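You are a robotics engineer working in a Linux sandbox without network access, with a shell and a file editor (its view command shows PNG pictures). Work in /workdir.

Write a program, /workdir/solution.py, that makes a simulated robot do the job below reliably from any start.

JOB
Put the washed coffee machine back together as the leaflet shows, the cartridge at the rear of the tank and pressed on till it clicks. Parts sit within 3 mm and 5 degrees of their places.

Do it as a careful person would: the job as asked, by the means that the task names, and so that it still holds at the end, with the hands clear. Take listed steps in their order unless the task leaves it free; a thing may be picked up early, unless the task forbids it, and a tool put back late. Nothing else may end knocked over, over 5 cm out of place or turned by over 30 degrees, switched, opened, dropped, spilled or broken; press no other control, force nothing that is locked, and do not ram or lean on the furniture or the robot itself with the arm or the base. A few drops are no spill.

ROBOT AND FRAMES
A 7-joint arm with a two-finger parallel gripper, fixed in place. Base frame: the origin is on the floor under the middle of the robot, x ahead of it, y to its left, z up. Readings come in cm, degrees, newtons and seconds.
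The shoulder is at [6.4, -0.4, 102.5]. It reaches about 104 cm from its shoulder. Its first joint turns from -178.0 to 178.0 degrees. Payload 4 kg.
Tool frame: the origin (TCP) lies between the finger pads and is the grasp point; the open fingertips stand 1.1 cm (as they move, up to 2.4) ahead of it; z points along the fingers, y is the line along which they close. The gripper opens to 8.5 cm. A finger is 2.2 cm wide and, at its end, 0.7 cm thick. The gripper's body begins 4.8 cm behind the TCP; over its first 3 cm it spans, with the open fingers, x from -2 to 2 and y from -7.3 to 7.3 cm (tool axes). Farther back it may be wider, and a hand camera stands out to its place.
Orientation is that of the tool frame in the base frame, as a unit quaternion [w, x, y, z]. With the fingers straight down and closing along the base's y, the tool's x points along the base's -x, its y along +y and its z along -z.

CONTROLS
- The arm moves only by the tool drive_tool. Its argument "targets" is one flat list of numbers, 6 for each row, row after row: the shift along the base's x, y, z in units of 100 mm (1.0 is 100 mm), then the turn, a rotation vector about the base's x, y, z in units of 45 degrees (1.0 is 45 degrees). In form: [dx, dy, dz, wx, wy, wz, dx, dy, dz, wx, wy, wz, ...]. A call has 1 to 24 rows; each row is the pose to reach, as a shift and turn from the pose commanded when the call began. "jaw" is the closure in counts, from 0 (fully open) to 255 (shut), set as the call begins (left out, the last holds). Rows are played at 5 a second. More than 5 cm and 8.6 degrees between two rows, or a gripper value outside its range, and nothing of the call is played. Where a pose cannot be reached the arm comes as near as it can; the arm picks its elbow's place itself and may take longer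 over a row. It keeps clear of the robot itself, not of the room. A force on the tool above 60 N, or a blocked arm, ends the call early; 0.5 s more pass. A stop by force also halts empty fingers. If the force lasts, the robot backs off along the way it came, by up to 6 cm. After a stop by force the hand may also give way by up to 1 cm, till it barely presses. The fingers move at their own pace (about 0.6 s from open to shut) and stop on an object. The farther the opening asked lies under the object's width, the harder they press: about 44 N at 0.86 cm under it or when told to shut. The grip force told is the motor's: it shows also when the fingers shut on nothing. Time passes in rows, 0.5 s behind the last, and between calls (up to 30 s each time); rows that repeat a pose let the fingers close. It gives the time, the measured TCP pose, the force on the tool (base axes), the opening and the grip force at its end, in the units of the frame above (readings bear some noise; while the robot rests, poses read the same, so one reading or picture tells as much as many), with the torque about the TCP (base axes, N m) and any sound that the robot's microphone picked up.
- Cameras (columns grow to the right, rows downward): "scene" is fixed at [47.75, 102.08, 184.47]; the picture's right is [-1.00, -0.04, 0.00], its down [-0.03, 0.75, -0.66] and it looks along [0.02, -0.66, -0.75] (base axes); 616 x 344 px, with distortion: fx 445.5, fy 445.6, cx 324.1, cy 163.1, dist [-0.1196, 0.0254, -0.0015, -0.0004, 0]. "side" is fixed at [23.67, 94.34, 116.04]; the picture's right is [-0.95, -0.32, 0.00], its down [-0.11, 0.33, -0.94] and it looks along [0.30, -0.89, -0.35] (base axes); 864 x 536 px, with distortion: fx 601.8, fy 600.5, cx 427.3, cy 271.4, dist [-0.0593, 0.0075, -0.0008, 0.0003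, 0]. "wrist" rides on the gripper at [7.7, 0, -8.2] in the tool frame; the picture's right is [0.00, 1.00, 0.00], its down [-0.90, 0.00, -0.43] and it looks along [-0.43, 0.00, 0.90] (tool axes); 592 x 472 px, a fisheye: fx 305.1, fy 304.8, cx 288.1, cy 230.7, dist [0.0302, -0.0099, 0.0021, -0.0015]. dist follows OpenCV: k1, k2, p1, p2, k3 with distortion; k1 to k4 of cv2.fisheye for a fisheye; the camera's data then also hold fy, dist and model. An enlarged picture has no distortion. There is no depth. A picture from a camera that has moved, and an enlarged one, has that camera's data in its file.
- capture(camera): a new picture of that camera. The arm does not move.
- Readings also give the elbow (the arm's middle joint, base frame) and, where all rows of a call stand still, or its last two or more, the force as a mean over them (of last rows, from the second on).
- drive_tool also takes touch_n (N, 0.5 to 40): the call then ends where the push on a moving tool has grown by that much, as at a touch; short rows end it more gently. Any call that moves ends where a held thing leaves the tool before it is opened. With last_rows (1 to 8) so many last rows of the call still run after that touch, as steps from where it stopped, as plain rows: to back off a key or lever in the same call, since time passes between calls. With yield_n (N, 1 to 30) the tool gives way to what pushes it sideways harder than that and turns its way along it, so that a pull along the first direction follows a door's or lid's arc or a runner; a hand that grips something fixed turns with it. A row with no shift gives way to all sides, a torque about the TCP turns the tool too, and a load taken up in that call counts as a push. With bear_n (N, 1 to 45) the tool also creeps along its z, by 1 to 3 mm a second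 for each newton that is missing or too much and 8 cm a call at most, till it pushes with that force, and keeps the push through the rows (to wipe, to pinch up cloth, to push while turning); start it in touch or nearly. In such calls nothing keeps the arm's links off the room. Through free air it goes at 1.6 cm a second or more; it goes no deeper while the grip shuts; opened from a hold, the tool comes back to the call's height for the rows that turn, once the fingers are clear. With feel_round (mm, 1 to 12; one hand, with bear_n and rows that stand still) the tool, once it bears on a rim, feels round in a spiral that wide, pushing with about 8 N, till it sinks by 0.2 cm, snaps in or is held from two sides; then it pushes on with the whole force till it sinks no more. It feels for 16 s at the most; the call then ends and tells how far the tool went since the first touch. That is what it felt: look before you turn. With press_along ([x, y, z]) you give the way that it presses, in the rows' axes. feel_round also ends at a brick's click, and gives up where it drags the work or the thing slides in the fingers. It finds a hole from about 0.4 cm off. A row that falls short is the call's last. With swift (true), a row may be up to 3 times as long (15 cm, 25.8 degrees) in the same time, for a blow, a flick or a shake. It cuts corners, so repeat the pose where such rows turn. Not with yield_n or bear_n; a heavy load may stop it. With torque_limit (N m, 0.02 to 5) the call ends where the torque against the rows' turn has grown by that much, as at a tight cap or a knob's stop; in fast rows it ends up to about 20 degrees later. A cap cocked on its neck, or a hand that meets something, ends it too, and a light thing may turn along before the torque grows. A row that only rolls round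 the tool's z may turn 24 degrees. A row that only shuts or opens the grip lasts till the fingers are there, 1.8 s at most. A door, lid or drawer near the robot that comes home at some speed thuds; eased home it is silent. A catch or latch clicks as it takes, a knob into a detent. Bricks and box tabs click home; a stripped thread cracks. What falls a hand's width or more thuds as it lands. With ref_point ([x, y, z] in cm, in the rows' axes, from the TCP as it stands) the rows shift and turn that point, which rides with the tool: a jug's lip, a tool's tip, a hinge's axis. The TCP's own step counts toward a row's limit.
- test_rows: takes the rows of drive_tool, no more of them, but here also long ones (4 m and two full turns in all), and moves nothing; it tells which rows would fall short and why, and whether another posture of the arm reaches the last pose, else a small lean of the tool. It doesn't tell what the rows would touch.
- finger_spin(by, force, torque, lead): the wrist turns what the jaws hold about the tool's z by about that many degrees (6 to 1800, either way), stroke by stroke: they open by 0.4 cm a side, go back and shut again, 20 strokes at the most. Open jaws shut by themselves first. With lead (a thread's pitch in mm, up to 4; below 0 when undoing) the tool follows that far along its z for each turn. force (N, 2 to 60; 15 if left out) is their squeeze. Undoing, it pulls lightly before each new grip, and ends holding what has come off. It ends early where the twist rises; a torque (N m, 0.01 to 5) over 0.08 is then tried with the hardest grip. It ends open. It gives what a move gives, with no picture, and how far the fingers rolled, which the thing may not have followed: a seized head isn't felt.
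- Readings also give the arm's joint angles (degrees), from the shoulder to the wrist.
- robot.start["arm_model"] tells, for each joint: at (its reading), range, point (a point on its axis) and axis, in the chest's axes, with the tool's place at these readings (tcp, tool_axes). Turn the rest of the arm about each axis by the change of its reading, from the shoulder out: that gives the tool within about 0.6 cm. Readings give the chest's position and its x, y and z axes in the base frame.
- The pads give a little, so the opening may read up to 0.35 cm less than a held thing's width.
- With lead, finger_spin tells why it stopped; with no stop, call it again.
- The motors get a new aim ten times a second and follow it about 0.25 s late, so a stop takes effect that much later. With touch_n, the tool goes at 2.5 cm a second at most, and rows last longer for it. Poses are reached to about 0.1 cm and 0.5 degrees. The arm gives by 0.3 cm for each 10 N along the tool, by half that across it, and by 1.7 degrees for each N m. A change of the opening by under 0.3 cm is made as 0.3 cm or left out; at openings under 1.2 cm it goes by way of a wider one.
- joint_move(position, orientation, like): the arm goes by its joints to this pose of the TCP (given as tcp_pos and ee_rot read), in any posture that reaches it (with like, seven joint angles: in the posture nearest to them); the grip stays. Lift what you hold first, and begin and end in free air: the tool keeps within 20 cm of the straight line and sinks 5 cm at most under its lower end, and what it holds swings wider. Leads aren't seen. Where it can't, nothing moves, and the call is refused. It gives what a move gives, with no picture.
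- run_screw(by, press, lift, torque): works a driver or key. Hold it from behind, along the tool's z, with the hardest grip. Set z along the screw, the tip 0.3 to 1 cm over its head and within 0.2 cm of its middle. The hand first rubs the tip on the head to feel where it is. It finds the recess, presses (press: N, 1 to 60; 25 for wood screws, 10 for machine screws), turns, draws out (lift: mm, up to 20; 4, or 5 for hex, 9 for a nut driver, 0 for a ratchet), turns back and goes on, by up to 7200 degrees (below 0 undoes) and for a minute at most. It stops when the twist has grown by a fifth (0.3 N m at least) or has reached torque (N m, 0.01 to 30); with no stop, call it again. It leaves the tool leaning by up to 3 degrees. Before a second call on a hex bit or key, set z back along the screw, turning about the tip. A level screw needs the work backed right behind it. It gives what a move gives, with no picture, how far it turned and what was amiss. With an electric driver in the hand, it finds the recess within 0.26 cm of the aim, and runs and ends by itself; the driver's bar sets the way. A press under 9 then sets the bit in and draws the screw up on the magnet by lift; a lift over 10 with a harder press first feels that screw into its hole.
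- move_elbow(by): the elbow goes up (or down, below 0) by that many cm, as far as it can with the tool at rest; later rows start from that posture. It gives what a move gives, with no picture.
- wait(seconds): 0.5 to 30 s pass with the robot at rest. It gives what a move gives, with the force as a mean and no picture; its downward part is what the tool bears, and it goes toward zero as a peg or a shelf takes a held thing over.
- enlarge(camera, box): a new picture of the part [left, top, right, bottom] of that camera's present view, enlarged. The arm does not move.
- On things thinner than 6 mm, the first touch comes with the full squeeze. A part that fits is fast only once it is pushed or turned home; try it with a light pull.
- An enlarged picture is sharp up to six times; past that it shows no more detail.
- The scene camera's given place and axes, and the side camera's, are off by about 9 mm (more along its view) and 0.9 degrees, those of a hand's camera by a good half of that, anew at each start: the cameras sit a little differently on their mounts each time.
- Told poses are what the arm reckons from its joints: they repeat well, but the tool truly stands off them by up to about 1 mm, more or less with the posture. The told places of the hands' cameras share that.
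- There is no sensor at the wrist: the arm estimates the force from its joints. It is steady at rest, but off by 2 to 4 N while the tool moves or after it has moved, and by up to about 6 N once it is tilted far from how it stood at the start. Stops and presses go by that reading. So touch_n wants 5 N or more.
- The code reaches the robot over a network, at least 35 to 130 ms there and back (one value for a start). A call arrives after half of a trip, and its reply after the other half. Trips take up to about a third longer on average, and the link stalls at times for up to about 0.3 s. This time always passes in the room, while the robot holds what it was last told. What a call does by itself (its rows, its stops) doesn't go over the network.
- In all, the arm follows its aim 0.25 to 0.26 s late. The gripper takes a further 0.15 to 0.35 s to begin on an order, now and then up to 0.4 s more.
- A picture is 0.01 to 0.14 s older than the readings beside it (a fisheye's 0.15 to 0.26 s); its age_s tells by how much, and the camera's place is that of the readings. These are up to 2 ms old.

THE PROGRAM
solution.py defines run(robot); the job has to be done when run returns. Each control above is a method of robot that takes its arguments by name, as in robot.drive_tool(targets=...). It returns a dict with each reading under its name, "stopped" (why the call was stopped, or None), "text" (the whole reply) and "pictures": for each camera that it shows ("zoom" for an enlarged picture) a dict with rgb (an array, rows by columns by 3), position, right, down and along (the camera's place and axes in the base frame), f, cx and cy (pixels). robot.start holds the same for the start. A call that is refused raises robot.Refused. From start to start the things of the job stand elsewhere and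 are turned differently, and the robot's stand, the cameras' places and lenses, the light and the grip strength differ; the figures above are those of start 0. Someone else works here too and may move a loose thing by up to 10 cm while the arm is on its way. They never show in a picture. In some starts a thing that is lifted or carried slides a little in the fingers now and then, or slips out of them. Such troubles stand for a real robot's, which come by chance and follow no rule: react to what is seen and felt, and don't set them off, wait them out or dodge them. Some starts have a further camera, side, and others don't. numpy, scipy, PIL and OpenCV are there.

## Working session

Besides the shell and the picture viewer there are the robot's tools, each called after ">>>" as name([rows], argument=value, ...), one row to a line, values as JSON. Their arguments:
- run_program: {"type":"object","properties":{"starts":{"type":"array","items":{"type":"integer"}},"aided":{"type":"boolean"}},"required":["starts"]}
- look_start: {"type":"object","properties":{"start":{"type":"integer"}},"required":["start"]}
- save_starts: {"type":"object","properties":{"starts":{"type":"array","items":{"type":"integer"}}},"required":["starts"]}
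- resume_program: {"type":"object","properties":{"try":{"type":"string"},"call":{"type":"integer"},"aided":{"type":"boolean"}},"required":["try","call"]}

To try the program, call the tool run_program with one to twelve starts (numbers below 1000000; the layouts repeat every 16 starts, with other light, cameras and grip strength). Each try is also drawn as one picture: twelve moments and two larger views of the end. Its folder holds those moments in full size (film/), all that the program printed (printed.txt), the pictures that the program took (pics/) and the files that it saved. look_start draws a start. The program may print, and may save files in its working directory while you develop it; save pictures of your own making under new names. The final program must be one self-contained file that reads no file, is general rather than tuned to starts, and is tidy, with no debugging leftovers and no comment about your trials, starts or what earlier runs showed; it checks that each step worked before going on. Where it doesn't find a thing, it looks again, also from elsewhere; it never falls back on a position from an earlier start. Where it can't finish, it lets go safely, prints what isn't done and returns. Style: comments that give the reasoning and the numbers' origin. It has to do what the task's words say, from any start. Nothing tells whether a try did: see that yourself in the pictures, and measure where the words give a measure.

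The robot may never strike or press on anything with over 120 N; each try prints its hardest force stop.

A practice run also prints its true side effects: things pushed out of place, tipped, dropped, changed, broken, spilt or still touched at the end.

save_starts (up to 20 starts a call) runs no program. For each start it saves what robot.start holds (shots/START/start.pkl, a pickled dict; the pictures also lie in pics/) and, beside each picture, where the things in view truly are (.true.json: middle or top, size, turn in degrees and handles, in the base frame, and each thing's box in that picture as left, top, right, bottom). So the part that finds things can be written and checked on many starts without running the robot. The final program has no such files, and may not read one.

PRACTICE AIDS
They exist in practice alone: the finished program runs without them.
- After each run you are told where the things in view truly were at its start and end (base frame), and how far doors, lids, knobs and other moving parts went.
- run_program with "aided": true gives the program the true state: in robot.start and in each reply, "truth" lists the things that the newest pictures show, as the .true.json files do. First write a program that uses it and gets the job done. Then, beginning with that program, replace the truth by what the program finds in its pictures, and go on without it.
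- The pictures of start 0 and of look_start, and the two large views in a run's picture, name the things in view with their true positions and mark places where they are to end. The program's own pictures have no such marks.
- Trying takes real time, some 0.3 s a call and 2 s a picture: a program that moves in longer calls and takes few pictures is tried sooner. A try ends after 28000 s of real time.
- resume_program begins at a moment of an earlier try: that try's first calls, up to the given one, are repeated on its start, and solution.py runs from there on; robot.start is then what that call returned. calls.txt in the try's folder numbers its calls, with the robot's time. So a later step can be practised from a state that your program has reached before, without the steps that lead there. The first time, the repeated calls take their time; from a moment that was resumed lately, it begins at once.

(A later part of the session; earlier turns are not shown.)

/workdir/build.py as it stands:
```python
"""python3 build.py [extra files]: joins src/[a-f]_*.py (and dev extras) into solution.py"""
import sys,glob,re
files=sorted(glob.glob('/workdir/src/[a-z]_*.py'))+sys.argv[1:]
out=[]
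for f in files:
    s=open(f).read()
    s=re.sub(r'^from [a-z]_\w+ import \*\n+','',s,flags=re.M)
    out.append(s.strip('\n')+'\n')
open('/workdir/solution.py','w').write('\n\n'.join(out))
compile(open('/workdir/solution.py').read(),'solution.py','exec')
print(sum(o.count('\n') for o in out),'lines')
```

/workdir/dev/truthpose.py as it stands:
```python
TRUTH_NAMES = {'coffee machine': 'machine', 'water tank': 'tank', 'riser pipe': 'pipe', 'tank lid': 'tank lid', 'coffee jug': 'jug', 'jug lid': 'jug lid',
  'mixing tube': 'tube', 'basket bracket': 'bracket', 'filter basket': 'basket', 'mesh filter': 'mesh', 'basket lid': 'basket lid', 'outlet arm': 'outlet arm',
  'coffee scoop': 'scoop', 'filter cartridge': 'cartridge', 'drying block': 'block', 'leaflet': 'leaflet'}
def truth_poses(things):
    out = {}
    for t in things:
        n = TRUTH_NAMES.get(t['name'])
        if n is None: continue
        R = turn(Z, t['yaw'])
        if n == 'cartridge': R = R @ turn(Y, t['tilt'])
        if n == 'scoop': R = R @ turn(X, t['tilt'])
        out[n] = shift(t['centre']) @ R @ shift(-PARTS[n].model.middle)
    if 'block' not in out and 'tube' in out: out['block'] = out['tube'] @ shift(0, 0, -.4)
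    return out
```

```bash
cd /workdir; cat src/f_plan.py
```

```text
from e_scene import *


# ----------------------------------------------------------------------------------------
# Choosing grips. A part has to be held in a way that suits both where it lies and where it is
# to go. Where there is none, it is set down on the way and taken again.
# ----------------------------------------------------------------------------------------
# The open fingers stand this far off each side of a part: three times the camera's usual error.
# Where room is short, as in the machine, less has to do.
GAP, TIGHT_GAP = 0.5, 0.3
# The hand comes in along its fingers from this far, where the camera sees past their tips.
APPROACH = 6.0
# How far the fingertips pass a site, how far it is off the pads' middle line, and the cost of that.
BITES = [(2.0, 0, 0), (1.3, 0, 0.1), (0.8, 0, 0.3), (0.5, 0, 0.7),
         (0.8, 0.5, 0.7), (0.8, -0.5, 0.7), (0.45, 0.6, 1.3), (0.45, -0.6, 1.3), (0.35, 0.8, 2.0), (0.35, -0.8, 2.0)]
# Setting a part down and taking it again costs as much as a poor grip.
REGRIP = 3.0
# A part that slips nearer than this (cm) to the table's front edge may bounce or roll over it.
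INLAND = 18.0
# Where the wrist camera sits and the way that it looks, in the tool's frame.
EYE, SIGHT = np.array([7.7, 0, -8.2]), np.array([-0.43, 0, 0.9])


def opened(width, gap=GAP):
    return min(round(width + 2 * gap, 1), FULL_OPENING)


def hands(openings):
    """The hand's balls for each of these openings."""
    return np.array([hand_balls(round(float(opening), 1)) for opening in openings])


@functools.lru_cache(maxsize=None)
def grips(name):
    """All the ways to hold a part: tool poses in its frame, their widths and their costs."""
    part, found = PARTS[name], []
    for site in part.sites:
        z = unit(np.cross(site.across, np.cross(-Z if abs(site.across[2]) < 0.9 else X, site.across)))
        poses, costs = zip(*[(frame(site.point, np.cross(y, z), y, z) @ turn(Y, lean)
                              @ shift(side, 0, bite - fingertip(site.width)), site.cost + cost)
                             for y in (site.across, -site.across) for lean in range(0, 360, 10)
                             for bite, side, cost in BITES])
        poses, costs = np.array(poses), np.array(costs)
        # Nothing but the pads may touch the part, neither on the way in nor while they shut.
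        for opening, back in [(site.width + 0.4, 0)] + [(opened(site.width), back) for back in (0, 1.5, 3, APPROACH)]:
            balls = placed(shift(0, 0, site.headroom) @ poses @ shift(0, 0, -back), hand_balls(round(opening, 1)))
            free = gaps_to(part.model, np.eye(4), balls, 0.3).min(-1) > (0.25 if back else 0.1)
            poses, costs = poses[free], costs[free]
        found.append((poses, np.full(len(poses), site.width), costs))
    return [np.concatenate(column) for column in zip(*found)]


class Station:
    """A place for a part, in its `base` or on the table; it comes in straight down by `depth`.
    `cost` holds what each grip (a column) costs there in each way that the hand may stand (a
    row). At first that is `extra` and the strain on the arm; `check` adds the nearness of other things.
    With `tilts`, a choice of poses at that place, the part is left there to fall over or, before it is
    taken, is slid there."""

    def __init__(self, planner, pose, base=None, depth=0.0, extra=0.0, tilts=None):
        self.planner, self.pose, self.base, self.depth, self.tilts = planner, pose, base, depth, tilts
        self.approach, self.gap = (APPROACH / 2, TIGHT_GAP) if base == 'machine' else (APPROACH, planner.gap)
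        if base == 'block' and planner.name == 'scoop':
            # Its bowl, 2.4 cm wider than its handle, has to slide down between the fingers.
            self.gap += 1.2
        falls = np.arange(0, planner.part.fall + 0.1, 0.5) if base else [0]
        likenesses = planner.part.likenesses()
        if planner.name == 'pipe' and not base:
            # Its ends are alike, so where it lies either may become its top.
            likenesses = [*likenesses, *(shift(2 * planner.part.model.middle) @ turn(X, 180) @ likenesses)]
        self.ways = [(shift(0, 0, fall) @ pose @ tilt @ likeness, roll, fall) for tilt in tilts or [np.eye(4)]
                     for likeness in likenesses for roll in planner.rolls for fall in falls]
        self.seated = np.array([fall == 0 for _, _, fall in self.ways])
        tools = np.array([self.tool(way, slice(None)) for way in range(len(self.ways))])
        _, _, up = np.moveaxis(tools[..., 2, :3], -1, 0)
        tips = tools[..., 2, 3] + up * fingertip(planner.widths) - 1.1 * np.abs(tools[..., 2, 0])
        likely = (up < 0.1) & (tips > planner.scene.height + 0.1)
        tools, arm = tools[likely], planner.arm
        self.cost = np.full(likely.shape, np.inf, np.float32)
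        # An upright hand sees and feels best, and a camera that looks up can't line a part up with its holder.
        blind = np.maximum(angle_between(tools[:, :3, :3] @ SIGHT, -Z) - 65, 0) * bool(base)
        self.cost[likely] = (np.max([arm.strain(poses) for poses in (tools, *self.ends(tools))], 0) + (blind / 15) ** 2
                             + (angle_between(tools[:, :3, 2], -Z) / 60) ** 2 + shunning(tools, planner.scene.failed))
        if base == 'machine' and planner.name == 'basket lid':
            # It meets the leaning basket with its back edge first, and would swing in pads that close across the machine.
            self.cost[likely] += (tools[:, :3, 1] @ pose[:3, 1]) ** 2
        self.cost += np.array([[(roll / 6) ** 2 + 0.7 * fall + extra] for _, roll, fall in self.ways])
        self.checked = ~np.isfinite(self.cost).any(0)

    def tool(self, way, grip):
        pose, roll, _ = self.ways[way]
        return pose @ self.planner.grips[grip] @ shift(0, 0, 1.5) @ turn(X, roll) @ shift(0, 0, -1.5)

    def ends(self, tools):
        """Where the hand is, clear of the station, without the part and with it."""
        return tools @ shift(0, 0, -self.approach), shift(0, 0, self.depth + 1.2) @ tools

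    def check(self, chosen):
        planner = self.planner
        ways, columns = np.nonzero(np.isfinite(self.cost[:, chosen]))
        columns = chosen[columns]
        tools = np.array([self.tool(way, grip) for way, grip in zip(ways, columns)])
        shut, wide = hands(planner.widths[columns]), hands(opened(w, self.gap) for w in planner.widths[columns])
        back, above = self.ends(tools)
        gaps = np.full(len(tools), 1.5)
        for poses, balls in ((tools, wide), (tools, shut), (tools @ shift(0, 0, -2), wide), (back, wide),
                             (shift(0, 0, self.depth / 2) @ tools, shut), (above, shut)):
            free = gaps > 0.2
            # The table is flat and its height is known well, so the hand may go nearer to it.
            gaps[free] = np.minimum(gaps[free], planner.scene.clearance(
                arm_balls(planner.arm, poses[free], balls[free]), [planner.name], 1.5, table_spare=0.6))
        # A part that slides the last of the way must not land on the hand.
        falling = ~self.seated[ways]
        if falling.any():
            after = np.array([inv(pose) @ shift(0, 0, fall) for pose, _, fall in self.ways])[ways[falling]] @ tools[falling]
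            room = np.min([gaps_to(planner.part.model, np.eye(4), placed(after @ shift(0, 0, -out), wide[falling]), 1).min(-1)
                           for out in (0, 1.5, 3)], 0)
            gaps[falling] *= room > 0.15
        self.cost[ways, columns] += np.where(gaps > 0.2, 2 * (1 - gaps / 1.5) ** 2, np.inf)
        if self.base and len(ways):
            # The camera should see the part as it waits over its holder; its line of sight is a row of balls.
            middle = apply(self.pose, planner.part.model.middle) + (self.depth + 1.2) * Z
            sight = np.linspace(placed(above, np.array([[*EYE, 0.3]]))[:, 0], [*middle, 0.3], 30, axis=1)
            self.cost[ways, columns] += 2.5 * (planner.scene.clearance(sight, [planner.name], 0.5) < 0)
        self.checked[chosen] = True


class Planner:
    """Finds the cheapest way to get a part to its seat, from where it lies or, with `held` (the
    tool's pose in its frame, and the width), from the hand."""

    def __init__(self, arm, scene, name, held=None):
        self.arm, self.scene, self.name, self.part, self.held = arm, scene, name, PARTS[name], held
        self.grips, self.widths, self.costs = grips(name)
        self.block = scene.poses.get('block')
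        if held:
            self.grips, self.widths, self.costs = (
                np.concatenate([[own], rest]) for own, rest in zip((*held, 0), grips(name)))

    def next_step(self, seat, to_seat=True):
        """The station that the hand goes to next, the part's pose and the tool's there, and the
        grip's width. Without `to_seat` the part is set down on the way in any case."""
        for self.total, self.path in self.plans(seat, to_seat):
            if self.path:
                station, grip = self.path[0]
                way = np.where(station.seated | bool(self.held), station.cost[:, grip], np.inf).argmin()
                if not station.base:
                    station.pose = station.ways[way][0]
                return station, station.ways[way][0], station.tool(way, grip), self.widths[grip], self.grips[grip]
        raise NoGrip(f'no grip gets the {self.name} to its place')

    def plans(self, seat, to_seat):
        """The best plan by ever more daring means; its steps are None where there is none."""
        # Rolling the hand about its x gains reach, but the part has to tip as it is taken or let go.
        for self.gap, self.rolls in ((GAP, [0]), (TIGHT_GAP, [0, -2, 2]), (GAP, [0, -4, 4, -8, 8, -14, 14])):
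            start = None if self.held else self.present()
            goal = Station(self, seat, 'machine', self.part.depth)
            best = self.cheapest(start, goal, []) if to_seat else (np.inf, None)
            if best[0] > 2.5 * REGRIP:
                best = min(best, self.cheapest(start, goal, self.stopovers(), to_seat), key=lambda plan: plan[0])
            yield best
            if not self.held and self.lies_flat():
                stopovers = self.stopovers()
                yield from (self.cheapest(slid, goal, stopovers, to_seat) for slid in self.slides())
        # A part that has fallen over may be beyond that. It is then set down on an edge, as nearly
        # the right way up as the hand can bring it, and falls the rest of the way.
        part, self.rolls = self.part, [0]
        down = -part.rests[0][2, :3] @ part.likenesses()[:, :3, :3]
        fallen = 180 if self.held else angle_between(down @ start.pose[:3, :3].T, -Z).min()
        for spot, _, _ in sorted(self.free_spots(), key=lambda place: -place[1])[:1]:
            for tilt in np.arange(15, fallen - 10, 15):
                tilts = [part.grounded(turn(Z, yaw) @ part.rests[0] @ turn(radial(side), tilt))
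                         for yaw in range(0, 360, 45) for side in (range(0, 360, 45) if part.turns else [90])]
                yield self.cheapest(start, Station(self, shift(spot), tilts=tilts), [])

    def present(self):
        base = self.scene.bases.get(self.name)
        return Station(self, self.scene.poses[self.name], base, {'machine': self.part.depth, 'block': BLOCK_DEPTH}.get(base, 0))

    def room_at(self, spots):
        """How far these points are from the other things, up to 14 cm."""
        balls = np.concatenate([spots, 0 * spots[..., :1]], -1)
        return np.min([gaps_to(model, pose, balls, 14) for model, pose in self.scene.bodies(without=[self.name])], 0)

    def lies_flat(self):
        """On its broad side the tank is too wide for the fingers, and can only be had by a wall of its mouth."""
        return self.name == 'tank' and self.name not in self.scene.perched and abs(self.scene.poses['tank'][2, 0]) > 0.98

    def slides(self):
        """The three best places nearby to which the flat tank can be slid, there to be turned to any side."""
        scene, pose, reach = self.scene, self.scene.poses[self.name], np.linalg.norm(self.part.model.half[1:])
        middle = apply(pose, self.part.model.middle)
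        moves = np.array([0 * X] + [far * radial(side) for far in (3, 6, 10, 15) for side in range(0, 360, 30)])
        ways = np.r_[middle[:2], scene.height + 1] + np.linspace(0 * moves, moves, 8)
        room, ends = self.room_at(ways), apply(inv(scene.table), ways[-1])
        radius = np.linalg.norm((ways[-1] - self.arm.shoulder)[:, :2], axis=1)
        free = np.all(room > min(room[0, 0], reach) - 0.2, 0) & np.all(np.abs(ends[:, :2]) < TABLE_HALF - reach - 2, 1)
        # An upright hand reaches out to 68 cm.
        merit = 3 * np.minimum(room[-1], reach + 1) - np.linalg.norm(moves, axis=1) / 5 - 2 * np.maximum(radius - 64, 0)
        for best in [index for index in np.argsort(-merit) if free[index]][:3]:
            yield Station(self, shift(middle + moves[best]),
                          tilts=[turn(Z, yaw) @ shift(-middle) @ pose for yaw in range(0, 360, 15)])

    def free_spots(self):
        """The four best free places on the table in easy reach, each with the room that there is round
        it and what it is worse by than the first."""
        scene, part = self.scene, self.part
        x, y = np.meshgrid(np.arange(-46, 47, 2.0), np.arange(-28, 15, 2.0))
        spots = apply(scene.table, np.column_stack([x.ravel(), y.ravel(), np.ones(x.size)]))
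        radius = np.linalg.norm(spots[:, :2] - self.arm.shoulder[:2], axis=1)
        room = self.room_at(spots)
        # The longer a part is carried, the likelier it is to slip on the way.
        here = scene.poses.get(self.name, self.arm.pose)
        carried = sum(np.linalg.norm(spots[:, :2] - pose[:2, 3], axis=1) for pose in (here, scene.poses['machine']))
        inland = np.minimum(y.ravel() + TABLE_HALF[1], INLAND)
        merit = np.where(room > np.linalg.norm(part.model.half[:2]) + 2.5,
                         np.minimum(room, 10) + inland / 2 - np.abs(radius - 50) / 3 - carried / 6, -np.inf)
        found, most = [], merit.max()
        while len(found) < 4 and np.isfinite(merit.max()):
            best = merit.argmax()
            found.append((spots[best] - Z, room[best], (most - merit[best]) / 4))
            merit[np.linalg.norm(spots - spots[best], axis=1) < 12] = -np.inf
        return found

    def stopovers(self):
        """The part's steady rests on the free spots, and the hole in the block that suits it."""
        scene, part, stations = self.scene, self.part, []
        for (spot, room, worse), rest in itertools.product(self.free_spots(), part.rests[:part.steady]):
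            turns = part.turns if abs(rest[2, 2]) > 0.99 else 1
            if room > np.abs(apply(rest, part.model.points)[:, :2]).max() + 2.5:
                stations += [Station(self, shift(spot) @ turn(Z, yaw) @ rest, extra=worse)
                             for yaw in (np.arange(0, 360 / turns, 45) if turns else [0])]
        if self.name in BLOCK_HOLES and 'block' in scene.poses:
            stations += [Station(self, scene.poses['block'] @ BLOCK_HOLES[self.name] @ turn(Z, yaw), 'block', BLOCK_DEPTH)
                         for yaw in (range(0, 360, 30) if part.turns else [0])]
        return stations

    def cheapest(self, start, goal, stopovers, to_seat=True):
        """The cost and the (station, grip) steps of the best plan with up to two stopovers. Plans
        are made on what is known, and what they rely on is then checked, till one holds."""
        stations = [goal, *stopovers] + [start] * (not self.held)
        first = np.where(np.arange(len(self.grips)) == 0, 0, np.inf)

        def rows(station):
            # Unchecked grips are expected to cost a little more, or all would be checked in turn.
            return np.array([station.cost.min(0), station.cost[station.seated].min(0)]) + 0.7 * ~station.checked

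        put, take = table = np.stack([rows(station) for station in stations], 1)
        between = slice(1, 1 + len(stopovers))
        while True:
            # onward[n][s, g]: the cost from bringing the part to station s in grip g, with n stopovers left.
            onward = []
            left = np.r_[0, np.full(len(stopovers), np.inf)]
            for _ in range(3):
                onward.append(put[:len(left)] + self.costs + left[:, None])
                left[1:] = REGRIP + (take[between] + onward[-1].min(0)).min(1)
            if not to_seat:
                onward[-1][0] = np.inf
            path, through = [], []
            here, taking = start, (first if self.held else take[-1])
            total = np.min(taking + onward[-1].min(0))
            if not np.isfinite(total):
                return np.inf, None
            for ahead in onward[::-1]:
                costs = taking + ahead
                index, grip = np.unravel_index(costs.argmin(), costs.shape)
                for station in filter(None, (here, stations[index])):
                    path.append((station, grip))
                    through.append(costs[index])
                here, taking = stations[index], take[index]
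                if here is goal:
                    break
            if all(station.checked[grip] for station, grip in path):
                return total, path
            for (station, grip), costs in zip(path, through):
                if not station.checked[grip]:
                    order = np.argsort(costs)
                    station.check(order[~station.checked[order] & np.isfinite(costs[order])][:16])
                    table[:, stations.index(station)] = rows(station)
```

```bash
cd /workdir; cat src/g_look.py
```

```text
from f_plan import *


# ----------------------------------------------------------------------------------------
# Looking about.
# ----------------------------------------------------------------------------------------
# A thing that is there shows its colour on half its surface or more.
COLOURED = 0.4
# A push that has grown by this much (N) on the way down means that something is in the way.
BUMP = 12.0
# So few points of its edges, under half of what a small part has in full view, tell nothing about a thing.
FEW = 55


def upright(model, pose):
    """A level frame under a body's middle, to turn it about."""
    return shift(*apply(pose, model.middle)[:2], apply(pose, model.points)[:, 2].min())


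def offset(model, a, b, turns=1):
    """How far apart two poses of a model are: its middle (cm) and its turn (degrees)."""
    angle = np.linalg.norm(rotvec(a @ inv(b))) if turns else angle_between(a[:3, 2], b[:3, 2])
    return np.linalg.norm(apply(a, model.middle) - apply(b, model.middle)), angle


def lack(sights, count):
    """For each line of sight, by what share `count` of it falls short of the best line's."""
    ways, index = np.unique(np.round(sights, 2), axis=0, return_inverse=True)
    counts = np.array([count(way) for way in ways])
    return (1 - counts / max(counts.max(), 1))[index]


class Lookout:
    """Carries the hand about, and keeps the scene true to what the wrist camera shows."""

    def __init__(self, robot):
        self.arm = Arm(robot)
        self.scene = Scene(find_table(robot.start['pictures']))
        self.camera = Camera(robot, self.arm.pose, self.scene.table)
        # The part in the hand, the tool's pose in its frame, and the width it is held by.
        self.held, self.grip, self.width = None, None, None
        # Things that have to be looked for, each with the point where it was last; and which way was up then, in its own frame.
        self.lost, self.ups = {}, {name: Z for name in PARTS}
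        # For each part, its poses in the frames of the holders that it may have slipped into.
        self.holders = {name: {} for name in PARTS}
        # For each thing, the poses where it seemed to be till a closer look.
        self.mirages = {name: [] for name in PARTS}
        # The parts whose ends have yet to be told apart, and whether the hand has met something.
        self.untold, self.bumped = set(), False

    # ------------------------------------------------------------------ getting about
    def balls(self, opening=None):
        balls = hand_balls(round(opening or self.arm.opening, 1))
        if self.held:
            points = apply(inv(self.grip), PARTS[self.held].model.surface(200)[0])
            balls = np.concatenate([balls, np.column_stack([points, np.full(len(points), 0.1)])])
        return balls

    def in_hand(self):
        return [(PARTS[self.held].model, self.arm.pose @ inv(self.grip))] if self.held else []

    def feel_held(self):
        """Notices by the fingers' opening that the part has slipped out."""
        if self.held and self.arm.opening < max(self.width - 0.6, 0.08):
            name = self.held
            self.lose(name)
            self.held = None
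            self.arm.open_to(self.width + 0.3)
            raise Trouble(f'the {name} has slipped out of the fingers')

    @property
    def least(self):
        """How high the hand passes over the bare table. A part is carried low, so that it doesn't
        fall far if it slips. Else the hand stays over the loose parts (12 cm), and till the leaflet
        is found over that too (26 cm)."""
        return self.scene.height + (29 if 'leaflet' not in self.scene.poses else 3 if self.held and not self.lost else 13)

    def travel(self, goal, opening=None, watch=()):
        """Goes up, over and, by feel, down to a pose. Before it goes down it sets the fingers and
        checks that the things in `watch` are still in their places."""
        arm, may_rise = self.arm, True
        hands = [self.balls(width) for width in (np.linspace(arm.opening, opening, 4) if opening else [None])]
        # The arm picks its elbow's place as it rises, so the swing is worked out again up there.
        for legs_left in range(8, -1, -1):
            way = route(arm, self.scene, goal, hands, self.least, may_rise and legs_left, self.held, legs_left > 3)
            if way is None:
                self.scene.failed.append(goal)
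                self.edge_away()
                raise Trouble('there is no free way for the arm')
            up, angles, down = way
            if len(up) > 1:
                may_rise = arm.play(paced(up))
            else:
                may_rise = arm.swing(angles, arm.forward(angles[-1:])[0] if down is None else down[0])
            self.feel_held()
            if arm.stopped or not (may_rise or len(up) > 1):
                raise self.bump(goal, f'the arm was stopped on its way: {arm.stopped or "out of reach"}')
            if len(up) == 1 and down is not None:
                break
        if opening:
            arm.open_to(opening)
            if arm.opening > opening + 0.4:
                arm.open_to(arm.opening + 1)
                raise self.bump(goal, 'there is something between the fingers')
        if watch:
            self.confirm(watch)
        if not arm.play([*paced(down), goal] if len(down) > 1 else [goal], touch_n=BUMP):
            self.feel_held()
            arm.glide(shift(0, 0, 2) @ arm.pose)
            raise self.bump(goal, 'the hand met something on its way down')
        self.feel_held()

    def come_inland(self, bound_for):
        """Draws the held part away from the table's front edge before it is raised, as it could fall to the
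        floor there if it slipped. It goes as far and as low as there is room, but not past its goal."""
        arm, table, (model, pose) = self.arm, self.scene.table, self.in_hand()[0]
        here, there = (apply(inv(table) @ place, model.middle) for place in (pose, bound_for))
        steps, best = np.arange(0, min(there[1], INLAND - TABLE_HALF[1]) - here[1]), (1.5, None)
        for side, climb in itertools.product((0, -0.6, 0.6, -1.2, 1.2), (0.15, 0.5, 1)) if len(steps) else ():
            way = np.array([shift(far * table[:3, :3] @ (side, 1, climb)) @ arm.pose for far in steps])
            gaps = self.scene.clearance(arm_balls(arm, way, self.balls()))
            count = np.argmin([*(gaps > np.minimum(2.5, gaps[0] - 0.1 + 0.1 * steps)) & (arm.strain(way) < 3), False])
            merit = (count - 1) * (1 - 0.4 * climb - 0.1 * abs(side - np.sign(there[0] - here[0])))
            best = max(best, (merit, way[:count]), key=lambda choice: choice[0])
        if best[1] is not None:
            arm.play(paced(best[1], 2.0), touch_n=BUMP)
            self.feel_held()
            if arm.stopped:
                raise self.bump(best[1][-1], f'the {self.held} met something')

    def edge_away(self):
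        """Moves the hand by 2 cm: up, back or aside, whichever way has the most room."""
        arm = self.arm
        ways = [Z, -arm.pose[:3, 2], *(unit(radial(side) + Z / 3) for side in range(0, 360, 45))]
        poses = np.array([[shift(far * way) @ arm.pose for far in (1, 2)] for way in ways])
        room = self.scene.clearance(arm_balls(arm, poses, self.balls())).sum(1)
        arm.glide(poses[room.argmax(), 1], touch_n=BUMP)

    def bump(self, goal, message):
        """The trouble of a hand that didn't get to its goal. Things near it are then in doubt."""
        self.scene.failed.append(goal)
        self.bumped = True
        for name, pose in self.scene.poses.items():
            if name not in self.scene.bases and np.linalg.norm((pose - self.arm.pose)[:2, 3]) < 25:
                self.lose(name)
        return Trouble(message)

    def view(self, middle, radius):
        return self.camera.view(self.arm.pose, self.arm.opening, middle, radius)

    def looks_steeply(self):
        """Whether the camera looks down enough to tell how far from it a thing stands."""
        return angle_between(self.arm.pose[:3, :3] @ SIGHT, -Z) < 45

    def look_from(self, target, distance, radius, cost):
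        """A view of a target from the best place at that distance; `cost` rates poses and lines of sight."""
        opening = None if self.held else FULL_OPENING
        for distance in distance + np.arange(0, 25, 6):
            poses, strain, sights = viewpoints(self.arm, self.scene, self.camera, target, distance, self.balls(opening))
            low = self.scene.too_low(placed(poses, self.balls(opening)), self.least)
            if len(poses):
                best = np.argmin(strain + cost(poses, sights) + low)
                self.travel(poses[best], opening if self.arm.opening < 8 else None)
                return self.view(target, radius)
        raise Trouble('there is no place to look from')

    def look_down(self, target, distance, radius):
        return self.look_from(target, distance, radius, lambda poses, sights: angle_between(sights, -Z) / 20)

    def in_sight(self, eye, points, name):
        """Which of these points of a thing no other thing hides from that eye."""
        return ~np.any([model.hides(*(apply(inv(pose), spots) for spots in (eye, points)))
                        for model, pose in self.others(name)], 0)

    def look_round(self, target, distance, radius, count, earlier=(), apart=40, of=None):
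        """The earlier views and so many more, from sides that far apart (degrees) and with the hand turned
        differently. With `of`, a part's name and pose, they are from where other things hide little of it."""
        views = list(earlier)

        def sameness(poses, sights):
            cost = angle_between(sights, -Z) / 40
            if of:
                points = apply(of[1], PARTS[of[0]].model.surface(60)[0])
                cost = cost + 6 * lack(sights, lambda way: self.in_sight(target - distance * way, points, of[0]).sum())
            if views:
                sides = np.min([angle_between(sights, target - view.pose[:3, 3]) for view in views], 0)
                turns = np.min([angle_between(poses[:, :3, 1], view.tool[:3, 1]) for view in views], 0)
                cost = cost - 2.5 * (np.minimum(sides / apart, 1) + np.minimum(turns / 70, 1))
            return cost

        for _ in range(count):
            views.append(self.look_from(target, distance, radius, sameness))
        return views

    def sweep(self, depth=-9):
        """Five views along the table, that far behind its middle line, and one towards its back."""
        table = self.scene.table
        start = np.sign(apply(inv(table), self.arm.pose[:3, 3])[0] or 1)
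        shots = [((start * x, depth, 0), 54, 28, -Z) for x in (44, 22, 0, -22, -44)] + [((5, 15, 8), 62, 45, (0, 0.6, -0.8))]
        return [self.look_from(apply(table, target), distance, radius, lambda poses, sights: (
            angle_between(sights, table[:3, :3] @ way) / 12 + angle_between(poses[:, :3, 1], table[:3, 0]) / 40))
            for target, distance, radius, way in shots]

    # ------------------------------------------------------------------ finding things
    def guess(self, name, pose=None, loose=1.0):
        """A thing, with what is in it, as it may have moved on the table or in its holder."""
        scene, model = self.scene, PARTS[name].model
        known = scene.poses.get(name, pose)
        pose = known if pose is None else pose
        bodies = [(model, pose)] + [(body, pose @ inv(known) @ place) for body, place in scene.bodies(scene.group(name)[1:])]
        if name == 'scoop' and name in scene.bases:
            # Its round handle lets it turn anyhow. It is top-heavy, and leans to any side as far as its
            # hole lets it: by 10 degrees in the block.
            lean = 10 if scene.bases[name] == 'block' else 0
            upright_again = np.degrees(np.cross(pose[:3, 2], Z))
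            likely = [np.r_[0, 0, 0, upright_again + lean * radial(side)] for side in range(0, 360 if lean else 1, 40)]
            likely += [np.r_[0, 0, 0, upright_again * (not lean) + spin * Z]
                       for spin in np.outer(range(30, 181, 30), (1, -1)).flat]
            give = [0.2, 0.2, 0.02, 7, 7, 20] if lean else [0.2, 0.2, 0.3, 3, 3, 20]
            return Guess(bodies, give, shift(apply(pose, 1.4 * Z)), likely)
        if scene.bases.get(name) == 'block':
            return Guess(bodies, [0.2, 0.2, 0.02, 4, 4, 0], shift(apply(pose, 1.4 * Z)))
        if name in scene.bases:
            return Guess(bodies, [0.3, 0.3, 0.3, 3, 3, 5 * bool(PARTS[name].turns)], upright(model, pose))
        spin = min(8, 50 / model.reach) * loose
        if name in scene.perched:
            return Guess(bodies, [0.6 * loose] * 3 + [spin] * 3, pose @ shift(model.middle))
        if name == 'scoop' and 'block' in scene.poses and PARTS['block'].model.distance(
                apply(inv(scene.poses['block']) @ pose, model.points)).min() < 0.3:
            # Its bowl may lie on the block's foot, 0.4 cm up, with the tip of its handle on the table.
            return Guess(bodies, [loose, loose, 0, 3, 3, spin], shift(pose[:3, 3]))
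        return Guess(bodies, [loose, loose, 0, 0, 0, spin], upright(model, pose))

    def others(self, name):
        """The bodies that may hide a thing."""
        groups = [part for thing in (name, *self.lost) for part in self.scene.group(thing)]
        return self.scene.bodies(without=groups) + self.in_hand()

    def edge_count(self, name, views):
        """How many points of a thing's edges the views can show."""
        return sum(len(view.edges(self.scene.bodies([name])[0], self.others(name))['points']) for view in views)

    def proof(self, views, guess, others, least=SURE):
        """How much speaks for a fitted guess: 0 unless it is over the table, a view has most of it, and
        its edges and colour are there; else the more, the more of its edges are."""
        model, pose = guess.bodies[0]
        points = apply(pose, model.surface(60)[0])
        # A rod is easily taken to be where the table's own edge runs.
        on_table = np.all(np.abs(apply(inv(self.scene.table), points)[:, :2]) < TABLE_HALF - 1.3, 1).any()
        if (guess.support < least or not on_table or max(view.shows(points).mean() for view in views) < 0.6
                or colour_support(views, guess.bodies[0], others + guess.bodies[1:]) < COLOURED):
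            return 0
        return (guess.support - SEEN) * np.sqrt(guess.count)

    def find(self, name, views, around, radius, rests, least=SURE):
        """Searches the views for a thing, and enters it in the scene if it is there. It is taken to be
        on the table in one of these rests or, if none are given, to lie anyhow on other things."""
        scene, part, others = self.scene, PARTS[name], self.others(name)
        model, tried, most, best = part.model, [], 0, None
        scene.perched = scene.perched - {name} if rests else scene.perched | {name}

        def among(pose, poses):
            return any(np.less(offset(model, pose, other, part.turns), (1.2, 15)).all() for other in poses)

        for rough in (search(views, part, rests, around, radius, scene.table) if rests
                      else search_anyhow(views, part, around, radius, others, scene.height)):
            points = apply(rough, model.surface(60)[0])
            if among(rough, tried) or any(
                    np.mean(body.distance(apply(inv(place), points)) < 0) > 0.2 for body, place in others):
                continue
            # The block's ends differ only while the pipe stands in it. Else the least turn is the likeliest.
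            ends = sorted(rough @ part.likenesses(), key=lambda end: offset(model, end, scene.poses.get(name, rough))[1])
            for pose in ends[:2 if 'pipe' in scene.group(name)[1:] else 1]:
                guess = self.guess(name, pose)
                # A fit that is half way there is given more steps.
                for _ in range(3):
                    before = guess.support
                    fit(views, [guess], others, max(0.9, model.reach / 18))
                    if not max(0.33, before + 0.03) < guess.support < 0.7:
                        break
                # The tank, being clear, looks much the same upside down; a thing has more likely stayed as it was.
                tumble = angle_between(guess.pose[2, :3] @ part.likenesses()[:, :3, :3], self.ups[name]).min()
                proof = self.proof(views, guess, others, least) * (1 - tumble / 720)
                if proof > most and not among(guess.pose, self.mirages[name]):
                    most, best = proof, guess.pose
            tried += [rough, guess.pose]
            if len(tried) >= (8 if most else 24) * (1 if rests else 3):
                break
        if most:
            scene.move(name, best @ inv(scene.poses.setdefault(name, best)))
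            self.lost.pop(name, None)
            if part.mark:
                self.untold.add(name)
        return bool(most)

    def find_again(self, name, views, around, radius, rests):
        """Finds a lost thing. In one view a small part can be mistaken for the edges of others, so
        unless it is just where it was, it has to be found in two closer views from other sides too."""
        scene, part = self.scene, PARTS[name]
        before = scene.poses.get(name)
        for view in views:
            view.known, view.maps = self.others(name), {}
        for _ in range(3):
            if not self.find(name, views, around, radius, rests):
                break
            pose = scene.poses[name]
            stayed = before is not None and np.less(offset(part.model, before, pose, part.turns), (0.4, 6)).all()
            if stayed or name not in ORDER:
                return True
            self.lost[name] = middle = apply(pose, part.model.middle)
            reach = part.model.reach
            close = self.look_round(middle, 24 + reach, 4 + reach, 2, views[:1], 35 if rests else 18, (name, pose))[1:]
            # Close up, faint inner edges count too, so less support has to do.
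            if self.find(name, close, middle, 0, rests, least=0.49):
                return True
            self.mirages[name].append(scene.remove(name))
        return False

    def find_in_holder(self, name, views):
        """Checks whether a part is in a place that it was taken from or was being put into."""
        scene = self.scene
        for base, place in self.holders[name].items():
            scene.poses[name], scene.bases[name] = scene.poses[base] @ place, base
            others = self.others(name)
            guess = refine(views, self.guess(name), others, 0.5)
            if self.proof(views, guess, others):
                scene.poses[name] = guess.pose
                del self.lost[name]
                return True
            scene.remove(name)
        return False

    def tell_ends(self, name):
        """Looks at the mark of a part whose ends are much alike, and turns its pose round if need be:
        in light and shade alike, the tank's spigot is redder than its floor by 0.1 or more, and so is the
        outlet's nozzle than its socket. Where the mark can't be seen, as in a tank on its side, the ends
        stay untold."""
        model, pose = self.scene.bodies([name])[0]
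        points, face = model.surface(4000)
        marked = np.flatnonzero(model.colours[face] == PARTS[name].mark)
        points, face = points[marked], face[marked]
        flip = shift(model.middle) @ turn(Z, 180) @ shift(-model.middle)
        middle, distance, eyes = apply(pose, model.middle), 28, []

        def visible(eye, pose):
            local = apply(inv(pose), eye)
            facing = model.normals[face] @ unit(local - points.mean(0)) > 0.2
            return facing & ~model.hides(local, points) & self.in_sight(eye, apply(pose, points), name)

        def hidden(poses, sights):
            again = sum(angle_between(sights, middle - eye) < 15 for eye in eyes)
            return 3 * again + 6 * lack(sights, lambda way: min(
                visible(middle - distance * way, pose @ end).sum() for end in (np.eye(4), flip)))

        for _ in range(3):
            view = self.look_from(middle, distance, model.reach + 2, hidden)
            eyes.append(view.pose[:3, 3])
            self.refit(name, [view])
            tones_seen = []
            for end in (self.scene.poses[name], self.scene.poses[name] @ flip):
                spots = apply(end, points[visible(eyes[-1], end)])
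                spots = spots[view.shows(spots)]
                tones_seen.append(sample(view.tone, view.pixels(spots)[None])[0, :, 1].mean() if len(spots) else np.nan)
            if abs(tones_seen[0] - tones_seen[1]) > 0.07:
                self.scene.poses[name] = self.scene.poses[name] @ (flip if tones_seen[0] < tones_seen[1] else np.eye(4))
                self.untold.remove(name)
                return

    def refit(self, name, views, spread=0.6):
        """Corrects a thing's pose by these views; tells how far it was off (cm)."""
        guess, before = refine(views, self.guess(name, loose=0.5), self.others(name), spread), self.scene.poses[name]
        if guess.count < FEW:
            return 0
        if guess.support < SEEN:
            self.lose(name)
            raise Trouble(f'the {name} is not where it was')
        self.scene.move(name, guess.motion)
        far, angle = offset(PARTS[name].model, before, guess.pose, PARTS[name].turns)
        return far + np.radians(angle) * PARTS[name].model.reach

    def lose(self, name):
        """Marks a thing as lost, and for a part in a holder that one too."""
        for thing in filter(None, (self.scene.bases.get(name), name)):
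            model, pose = (self.in_hand() if thing == self.held else self.scene.bodies([thing]))[0]
            self.lost[thing], self.ups[thing] = apply(pose, model.middle), pose[2, :3]

    def confirm(self, names):
        """Checks, from where the hand is, those of these things that it has well in view, and in
        one wide picture the other loose things beside which it is to go down."""
        scene, eye = self.scene, self.arm.pose @ self.camera.on_tool
        names = dict.fromkeys(scene.bases.get(name, name) for name in names)
        for name in names:
            model, pose = scene.bodies([name])[0]
            middle = apply(pose, model.middle)
            if angle_between(apply(inv(eye), middle), Z) < 40 and self.refit(
                    name, [self.view(middle, model.reach + 3)], 0.8) > 1.2:
                raise Trouble(f'the {name} has been moved')
        wide = self.view(apply(eye, 10 * Z), 99)
        for name in [name for name in scene.poses if name not in (*names, *scene.bases, 'leaflet')]:
            (model, pose), others, guess = scene.bodies([name])[0], self.others(name), self.guess(name, loose=0.3)
            near = np.linalg.norm((pose - self.arm.pose)[:2, 3]) < 22 + model.reach
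            if near and wide.nears((model, pose)) and wide.shows(apply(pose, model.surface(60)[0]), others).mean() > 0.5:
                fit([wide], [guess], others, 0.25)
                # Where a thing has gone, shadows and the like bear out a quarter of its edges at the most.
                if guess.count > 40 and guess.support < 0.28:
                    self.lose(name)
                    raise Trouble(f'the {name} is not where it was')

    def survey(self):
        """Finds all the things, and with them how the camera sits on its mount."""
        scene, middle = self.scene, self.scene.table[:3, 3]
        scene.poses, scene.bases, self.lost = {}, {}, {}
        views = self.sweep()
        self.guess_mount(views)
        for name in ('leaflet', 'machine'):
            if not self.find(name, views, middle, 70, PARTS[name].rests[:1]):
                self.lost[name] = middle
        self.find_lost()
        close = self.calibrate()
        # The pipe and the tube dry in the block, and are looked for as one with it.
        scene.poses.update(block=np.eye(4), pipe=BLOCK_HOLES['pipe'], tube=BLOCK_HOLES['tube'])
        scene.bases.update(pipe='block', tube='block')
        self.lost = {name: middle for name in ['block', *ORDER] if name not in scene.bases}
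        # The more things are known, seen from near and far, the more exactly they give the mount;
        # and with a better mount, more of them are found.
        self.align(views + close)
        for _ in range(2):
            if [name for name in list(self.lost) if self.find(name, views, middle, 70, PARTS[name].rests[:1])]:
                self.align(views + close)
        edges = Guess([(TABLE_TOP, scene.table)], [2, 2, 0, 0, 0, 2], scene.table)
        fit(views, [edges], scene.bodies(), 2.0)
        if edges.support > SEEN:
            scene.table[:] = edges.pose

    def guess_mount(self, views):
        """A first fit of the camera's mount, to what is most like the machine. With the mount as it is
        told, the views may disagree by half a centimetre, and then they bear nothing out."""
        scene, machine = self.scene, PARTS['machine']
        best = (SURE, np.eye(4), scene.height)
        for rough in search(views, machine, machine.rests, scene.table[:3, 3], 70, scene.table)[:5]:
            guess, self.camera.mount = self.guess('machine', rough), np.eye(4)
            fit(views, [guess], [], 1.2, calibrate=True)
            if guess.support > best[0]:
                best = (guess.support, self.camera.mount, guess.pose[2, 3])
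        _, self.camera.mount, scene.table[2, 3] = best

    def align(self, views):
        """Fits the camera's mount and all the known things together."""
        names = [name for name in self.scene.poses if name not in (*self.scene.bases, *self.lost)]
        guesses = [self.guess(name, loose=0.5) for name in names]
        fit(views, guesses, [], 0.3, calibrate=True)
        for name, guess in zip(names, guesses):
            self.scene.move(name, guess.motion)
        self.scene.table[2, 3] = self.scene.poses['machine'][2, 3]

    def calibrate(self):
        """Fits the camera's mount to five views of the machine, and returns these."""
        scene, mount = self.scene, self.camera.mount
        for _ in range(3):
            views = self.look_round(apply(scene.poses['machine'], 8 * Z), 36, 17, 5)
            guess = Guess(scene.bodies(['machine']), [1, 1, 0, 0, 0, 3], scene.poses['machine'])
            fit(views, [guess], [], 0.8, calibrate=True)
            # Had it been moved in between, no one pose would suit nearly all of its edges.
            if guess.support > 0.7:
                scene.table[2, 3] = guess.pose[2, 3]
                scene.poses['machine'] = guess.pose
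                return views
            self.camera.mount = mount
            self.lost['machine'] = guess.pose[:3, 3]
            self.find_lost()
        raise Trouble("the machine's pictures don't agree with each other")

    def look_for(self, name, around):
        """Looks for a thing on the table round its last place, from above and from two sides; then closely in
        its holders; then on top of what stands there; then all over the table and the machine. Tells whether it is found."""
        scene, part, reach = self.scene, PARTS[name], PARTS[name].model.reach

        def in_holders():
            poses = [scene.poses[base] @ place for base, place in self.holders[name].items()]
            close = (self.look_round(apply(pose, part.model.middle), 24 + reach, 4 + reach, 2, of=(name, pose))
                     for pose in poses if np.linalg.norm((pose[:3, 3] - around)[:2]) < 15)
            return any(self.find_in_holder(name, pair) for pair in close)

        def on_things(place, apart):
            middle = place + 12 * Z
            return name in ORDER and self.find_again(name, self.look_round(middle, 38, 17, 3, apart=apart), middle, 15, [])

        def on_table(depth):
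            return self.find_again(name, self.sweep(depth), scene.table[:3, 3], 70, part.rests)

        views = [self.look_down(around, 38 + reach, 16 + reach)]
        if self.find_in_holder(name, views) or self.find_again(name, views, around, 14, part.rests):
            return True
        views = self.look_round(around, 44, 26, 2, views)
        # Only steep views show the inside of the tank, only slanted ones what lies under the basket.
        return (self.find_in_holder(name, views) or self.find_again(name, views, around, 24, part.rests)
                or in_holders() or on_things(around, 20) or on_table(-14)
                or on_things(scene.poses.get('machine', scene.table)[:3, 3], 45) or on_table(6))

    def find_lost(self):
        scene = self.scene
        while self.lost:
            name, around = next(iter(self.lost.items()))
            if name in scene.bases:
                around, base = scene.poses[name][:3, 3], scene.bases[name]
                self.holders[name][base] = inv(scene.poses[base]) @ scene.remove(name)
            self.mirages[name] = []
            if not self.look_for(name, np.r_[around[:2], scene.height]):
                del self.lost[name]
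                scene.remove(name)
                if name != 'leaflet':
                    raise Missing(f'the {name} is nowhere to be seen')
```

```bash
cd /workdir; (./mocks 2 3; cat tmp/mocks.txt) 2>&1 | tail -20
```

```text
3:       1 3 calls 331 pics 155 sim 718 real 47
2:       1 2 calls 328 pics 155 sim 714 real 52
```

```bash
cd /workdir; cat dv; cat dev/spy.py | head -80; python3 build.py dev/truthpose.py dev/spy.py dev/tumbler.py; wc -l solution.py; python3 -c "import solution"
```

```text
#!/bin/sh
cd /workdir && python3 build.py dev/truthpose.py dev/spy.py
import pickle, time as _time, traceback
np.set_printoptions(suppress=True, precision=2, linewidth=200)
class Spy:
    def __init__(s, r):
        s.r = r; s.start = r.start; s.Refused = r.Refused; s.n = 0; s.t = r.start.get('time_s', 0)
        s.things = {t['name']: t for t in r.start.get('truth', []) or []}; s.fresh = set(); s.log = open('log.txt', 'w'); s.depth = 0
    def say(s, *a):
        _print(f'[{s.n:4d} {s.t:6.1f}]', ' ' * s.depth + ' '.join(str(x) for x in a), file=s.log, flush=True)
    def __getattr__(s, k):
        f = getattr(s.r, k)
        def g(**kw):
            try: rep = f(**kw)
            except Exception as e:
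                s.n += 1; s.say('REFUSED', k, e); raise
            s.n += 1; s.t = rep.get('time_s', s.t)
            if rep.get('truth') and k in ('enlarge', 'capture'):
                s.fresh = {t['name'] for t in rep['truth']}
                for t in rep['truth']: s.things[t['name']] = t
            if k not in ('enlarge', 'capture'):
                o = {a: b for a, b in kw.items() if a not in ('targets', 'position', 'orientation', 'like')}
                snd = [(a, b) for a, b in rep.items() if 'sound' in a or 'hear' in a]
                s.say('.', k[:5], len(kw.get('targets', [])) // 6, o or '', np.array(rep['tcp_pos']), 'F', np.array(rep.get('mean force', rep['contact_force'])), 'w', rep['gripper_width'],
                      'q', np.round(rep['joint angles']).astype(int), rep['stopped'] or '', snd or '')
                if rep.get('heard') and rep['heard'] != 'snap': print('HEARD', s.n, rep['heard'], JOB.held)
            return rep
        return g
SPY = None; JOB = None; SHOTS = []
def errors(names):
    out = []
    tp = truth_poses([t for n, t in SPY.things.items() if n in SPY.fresh])
    for n in names:
        pose = JOB.in_hand()[0][1] if n == JOB.held else JOB.scene.poses.get(n)
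        if pose is None or n not in tp or n in ('leaflet', 'block'): continue
        m = PARTS[n].model; t = [t for t in SPY.things.values() if TRUTH_NAMES.get(t['name']) == n][0]
        d = apply(pose, m.middle + (n == 'machine') * np.array([0, 0.2, -0.125])) - t['centre']; k = PARTS[n].turns
        yaw = (heading(pose[:3, 0]) - t['yaw'] + 180 / k) % (360 / k) - 180 / k if k else 0
        out.append(f"{n}: d{d} yaw {yaw:.1f} tilt {angle_between(pose[:3, 2], Z):.1f}/{t.get('tilt', 0)}")
    return '; '.join(out)
def state():
    return dict(poses={k: v.copy() for k, v in JOB.scene.poses.items()}, bases=dict(JOB.scene.bases), table=JOB.scene.table.copy(), mount=JOB.camera.mount.copy(), held=JOB.held, grip=JOB.grip,
                width=JOB.width, lost=dict(JOB.lost), n=SPY.n, t=SPY.t, tool=JOB.arm.pose, angles=JOB.arm.angles, opening=JOB.arm.opening,
                extra={k: copy.deepcopy(v) for k, v in vars(JOB).items() if k not in ('arm', 'scene', 'camera', 'held', 'grip', 'width', 'lost')}, things=dict(SPY.things), fresh=set(SPY.fresh))
def traced(cls, name, after=None, keep=False):
    f = getattr(cls, name)
    def g(self, *a, **kw):
        SPY.say('>', name, *[x for x in a if isinstance(x, str)]); SPY.depth += 1; t = _time.process_time()
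        if keep: SHOTS.append(dict(kind='state', what=name, args=[x for x in a if isinstance(x, str)], **state()))
        try: r = f(self, *a, **kw)
        except Exception as e:
            SPY.depth -= 1; SPY.say('<!', name, repr(e)); raise
        SPY.depth -= 1
        if after: SPY.say('<', name, after(self, r, *a), f'({_time.process_time() - t:.1f}s)')
        return r
    setattr(cls, name, g)
def describe(pl):
    out = []
    for st, g in pl.path:
        w = st.cost[:, g].argmin(); T = st.tool(w, g)
        out.append(f"{st.base or 't'}[{angle_between(T[:3,2],-Z):.0f}{'r%d'%st.ways[w][1] if st.ways[w][1] else ''}{'f%.1f'%st.ways[w][2] if st.ways[w][2] else ''} c{st.cost[w,g]:.1f}]")
    gs = [g for _, g in pl.path[::2]]
    return ' '.join(out) + ' grips ' + ' '.join(f'{apply(pl.grips[g],(0,0,fingertip(pl.widths[g])))}a{heading(pl.grips[g][:3,1]):.0f}w{pl.widths[g]:.1f}/c{pl.costs[g]:.1f}' for g in gs)
_fit = fit
def fit(views, guesses, others, *a, **kw):
    before = [g.pose.copy() for g in guesses]
    _fit(views, guesses, others, *a, **kw)
    names = {id(p.model): n for n, p in PARTS.items()}
    for g, b in zip(guesses, before):
        m = g.bodies[0][0]
        SPY.say('fit', names.get(id(m)), f'sup {g.support:.2f} n {g.count} moved', apply(g.pose, m.middle) - apply(b, m.middle), rotvec(g.pose @ inv(b)))
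_view = Camera.view
def view(self, *a):
    v = _view(self, *a)
    if SHOTS and 'after' not in SHOTS[-1]: pass
    SHOTS.append(dict(state(), kind='view', jpg=cv2.imencode('.png', v.rgb)[1], told=v.told, f=v.f, centre=v.centre))
    SPY.say('view', SPY.n); return v
Camera.view = view
_init = Job.__init__
def init(self, robot):
    global JOB
    JOB = self; _init(self, robot)
2809 lines
2829 solution.py
```

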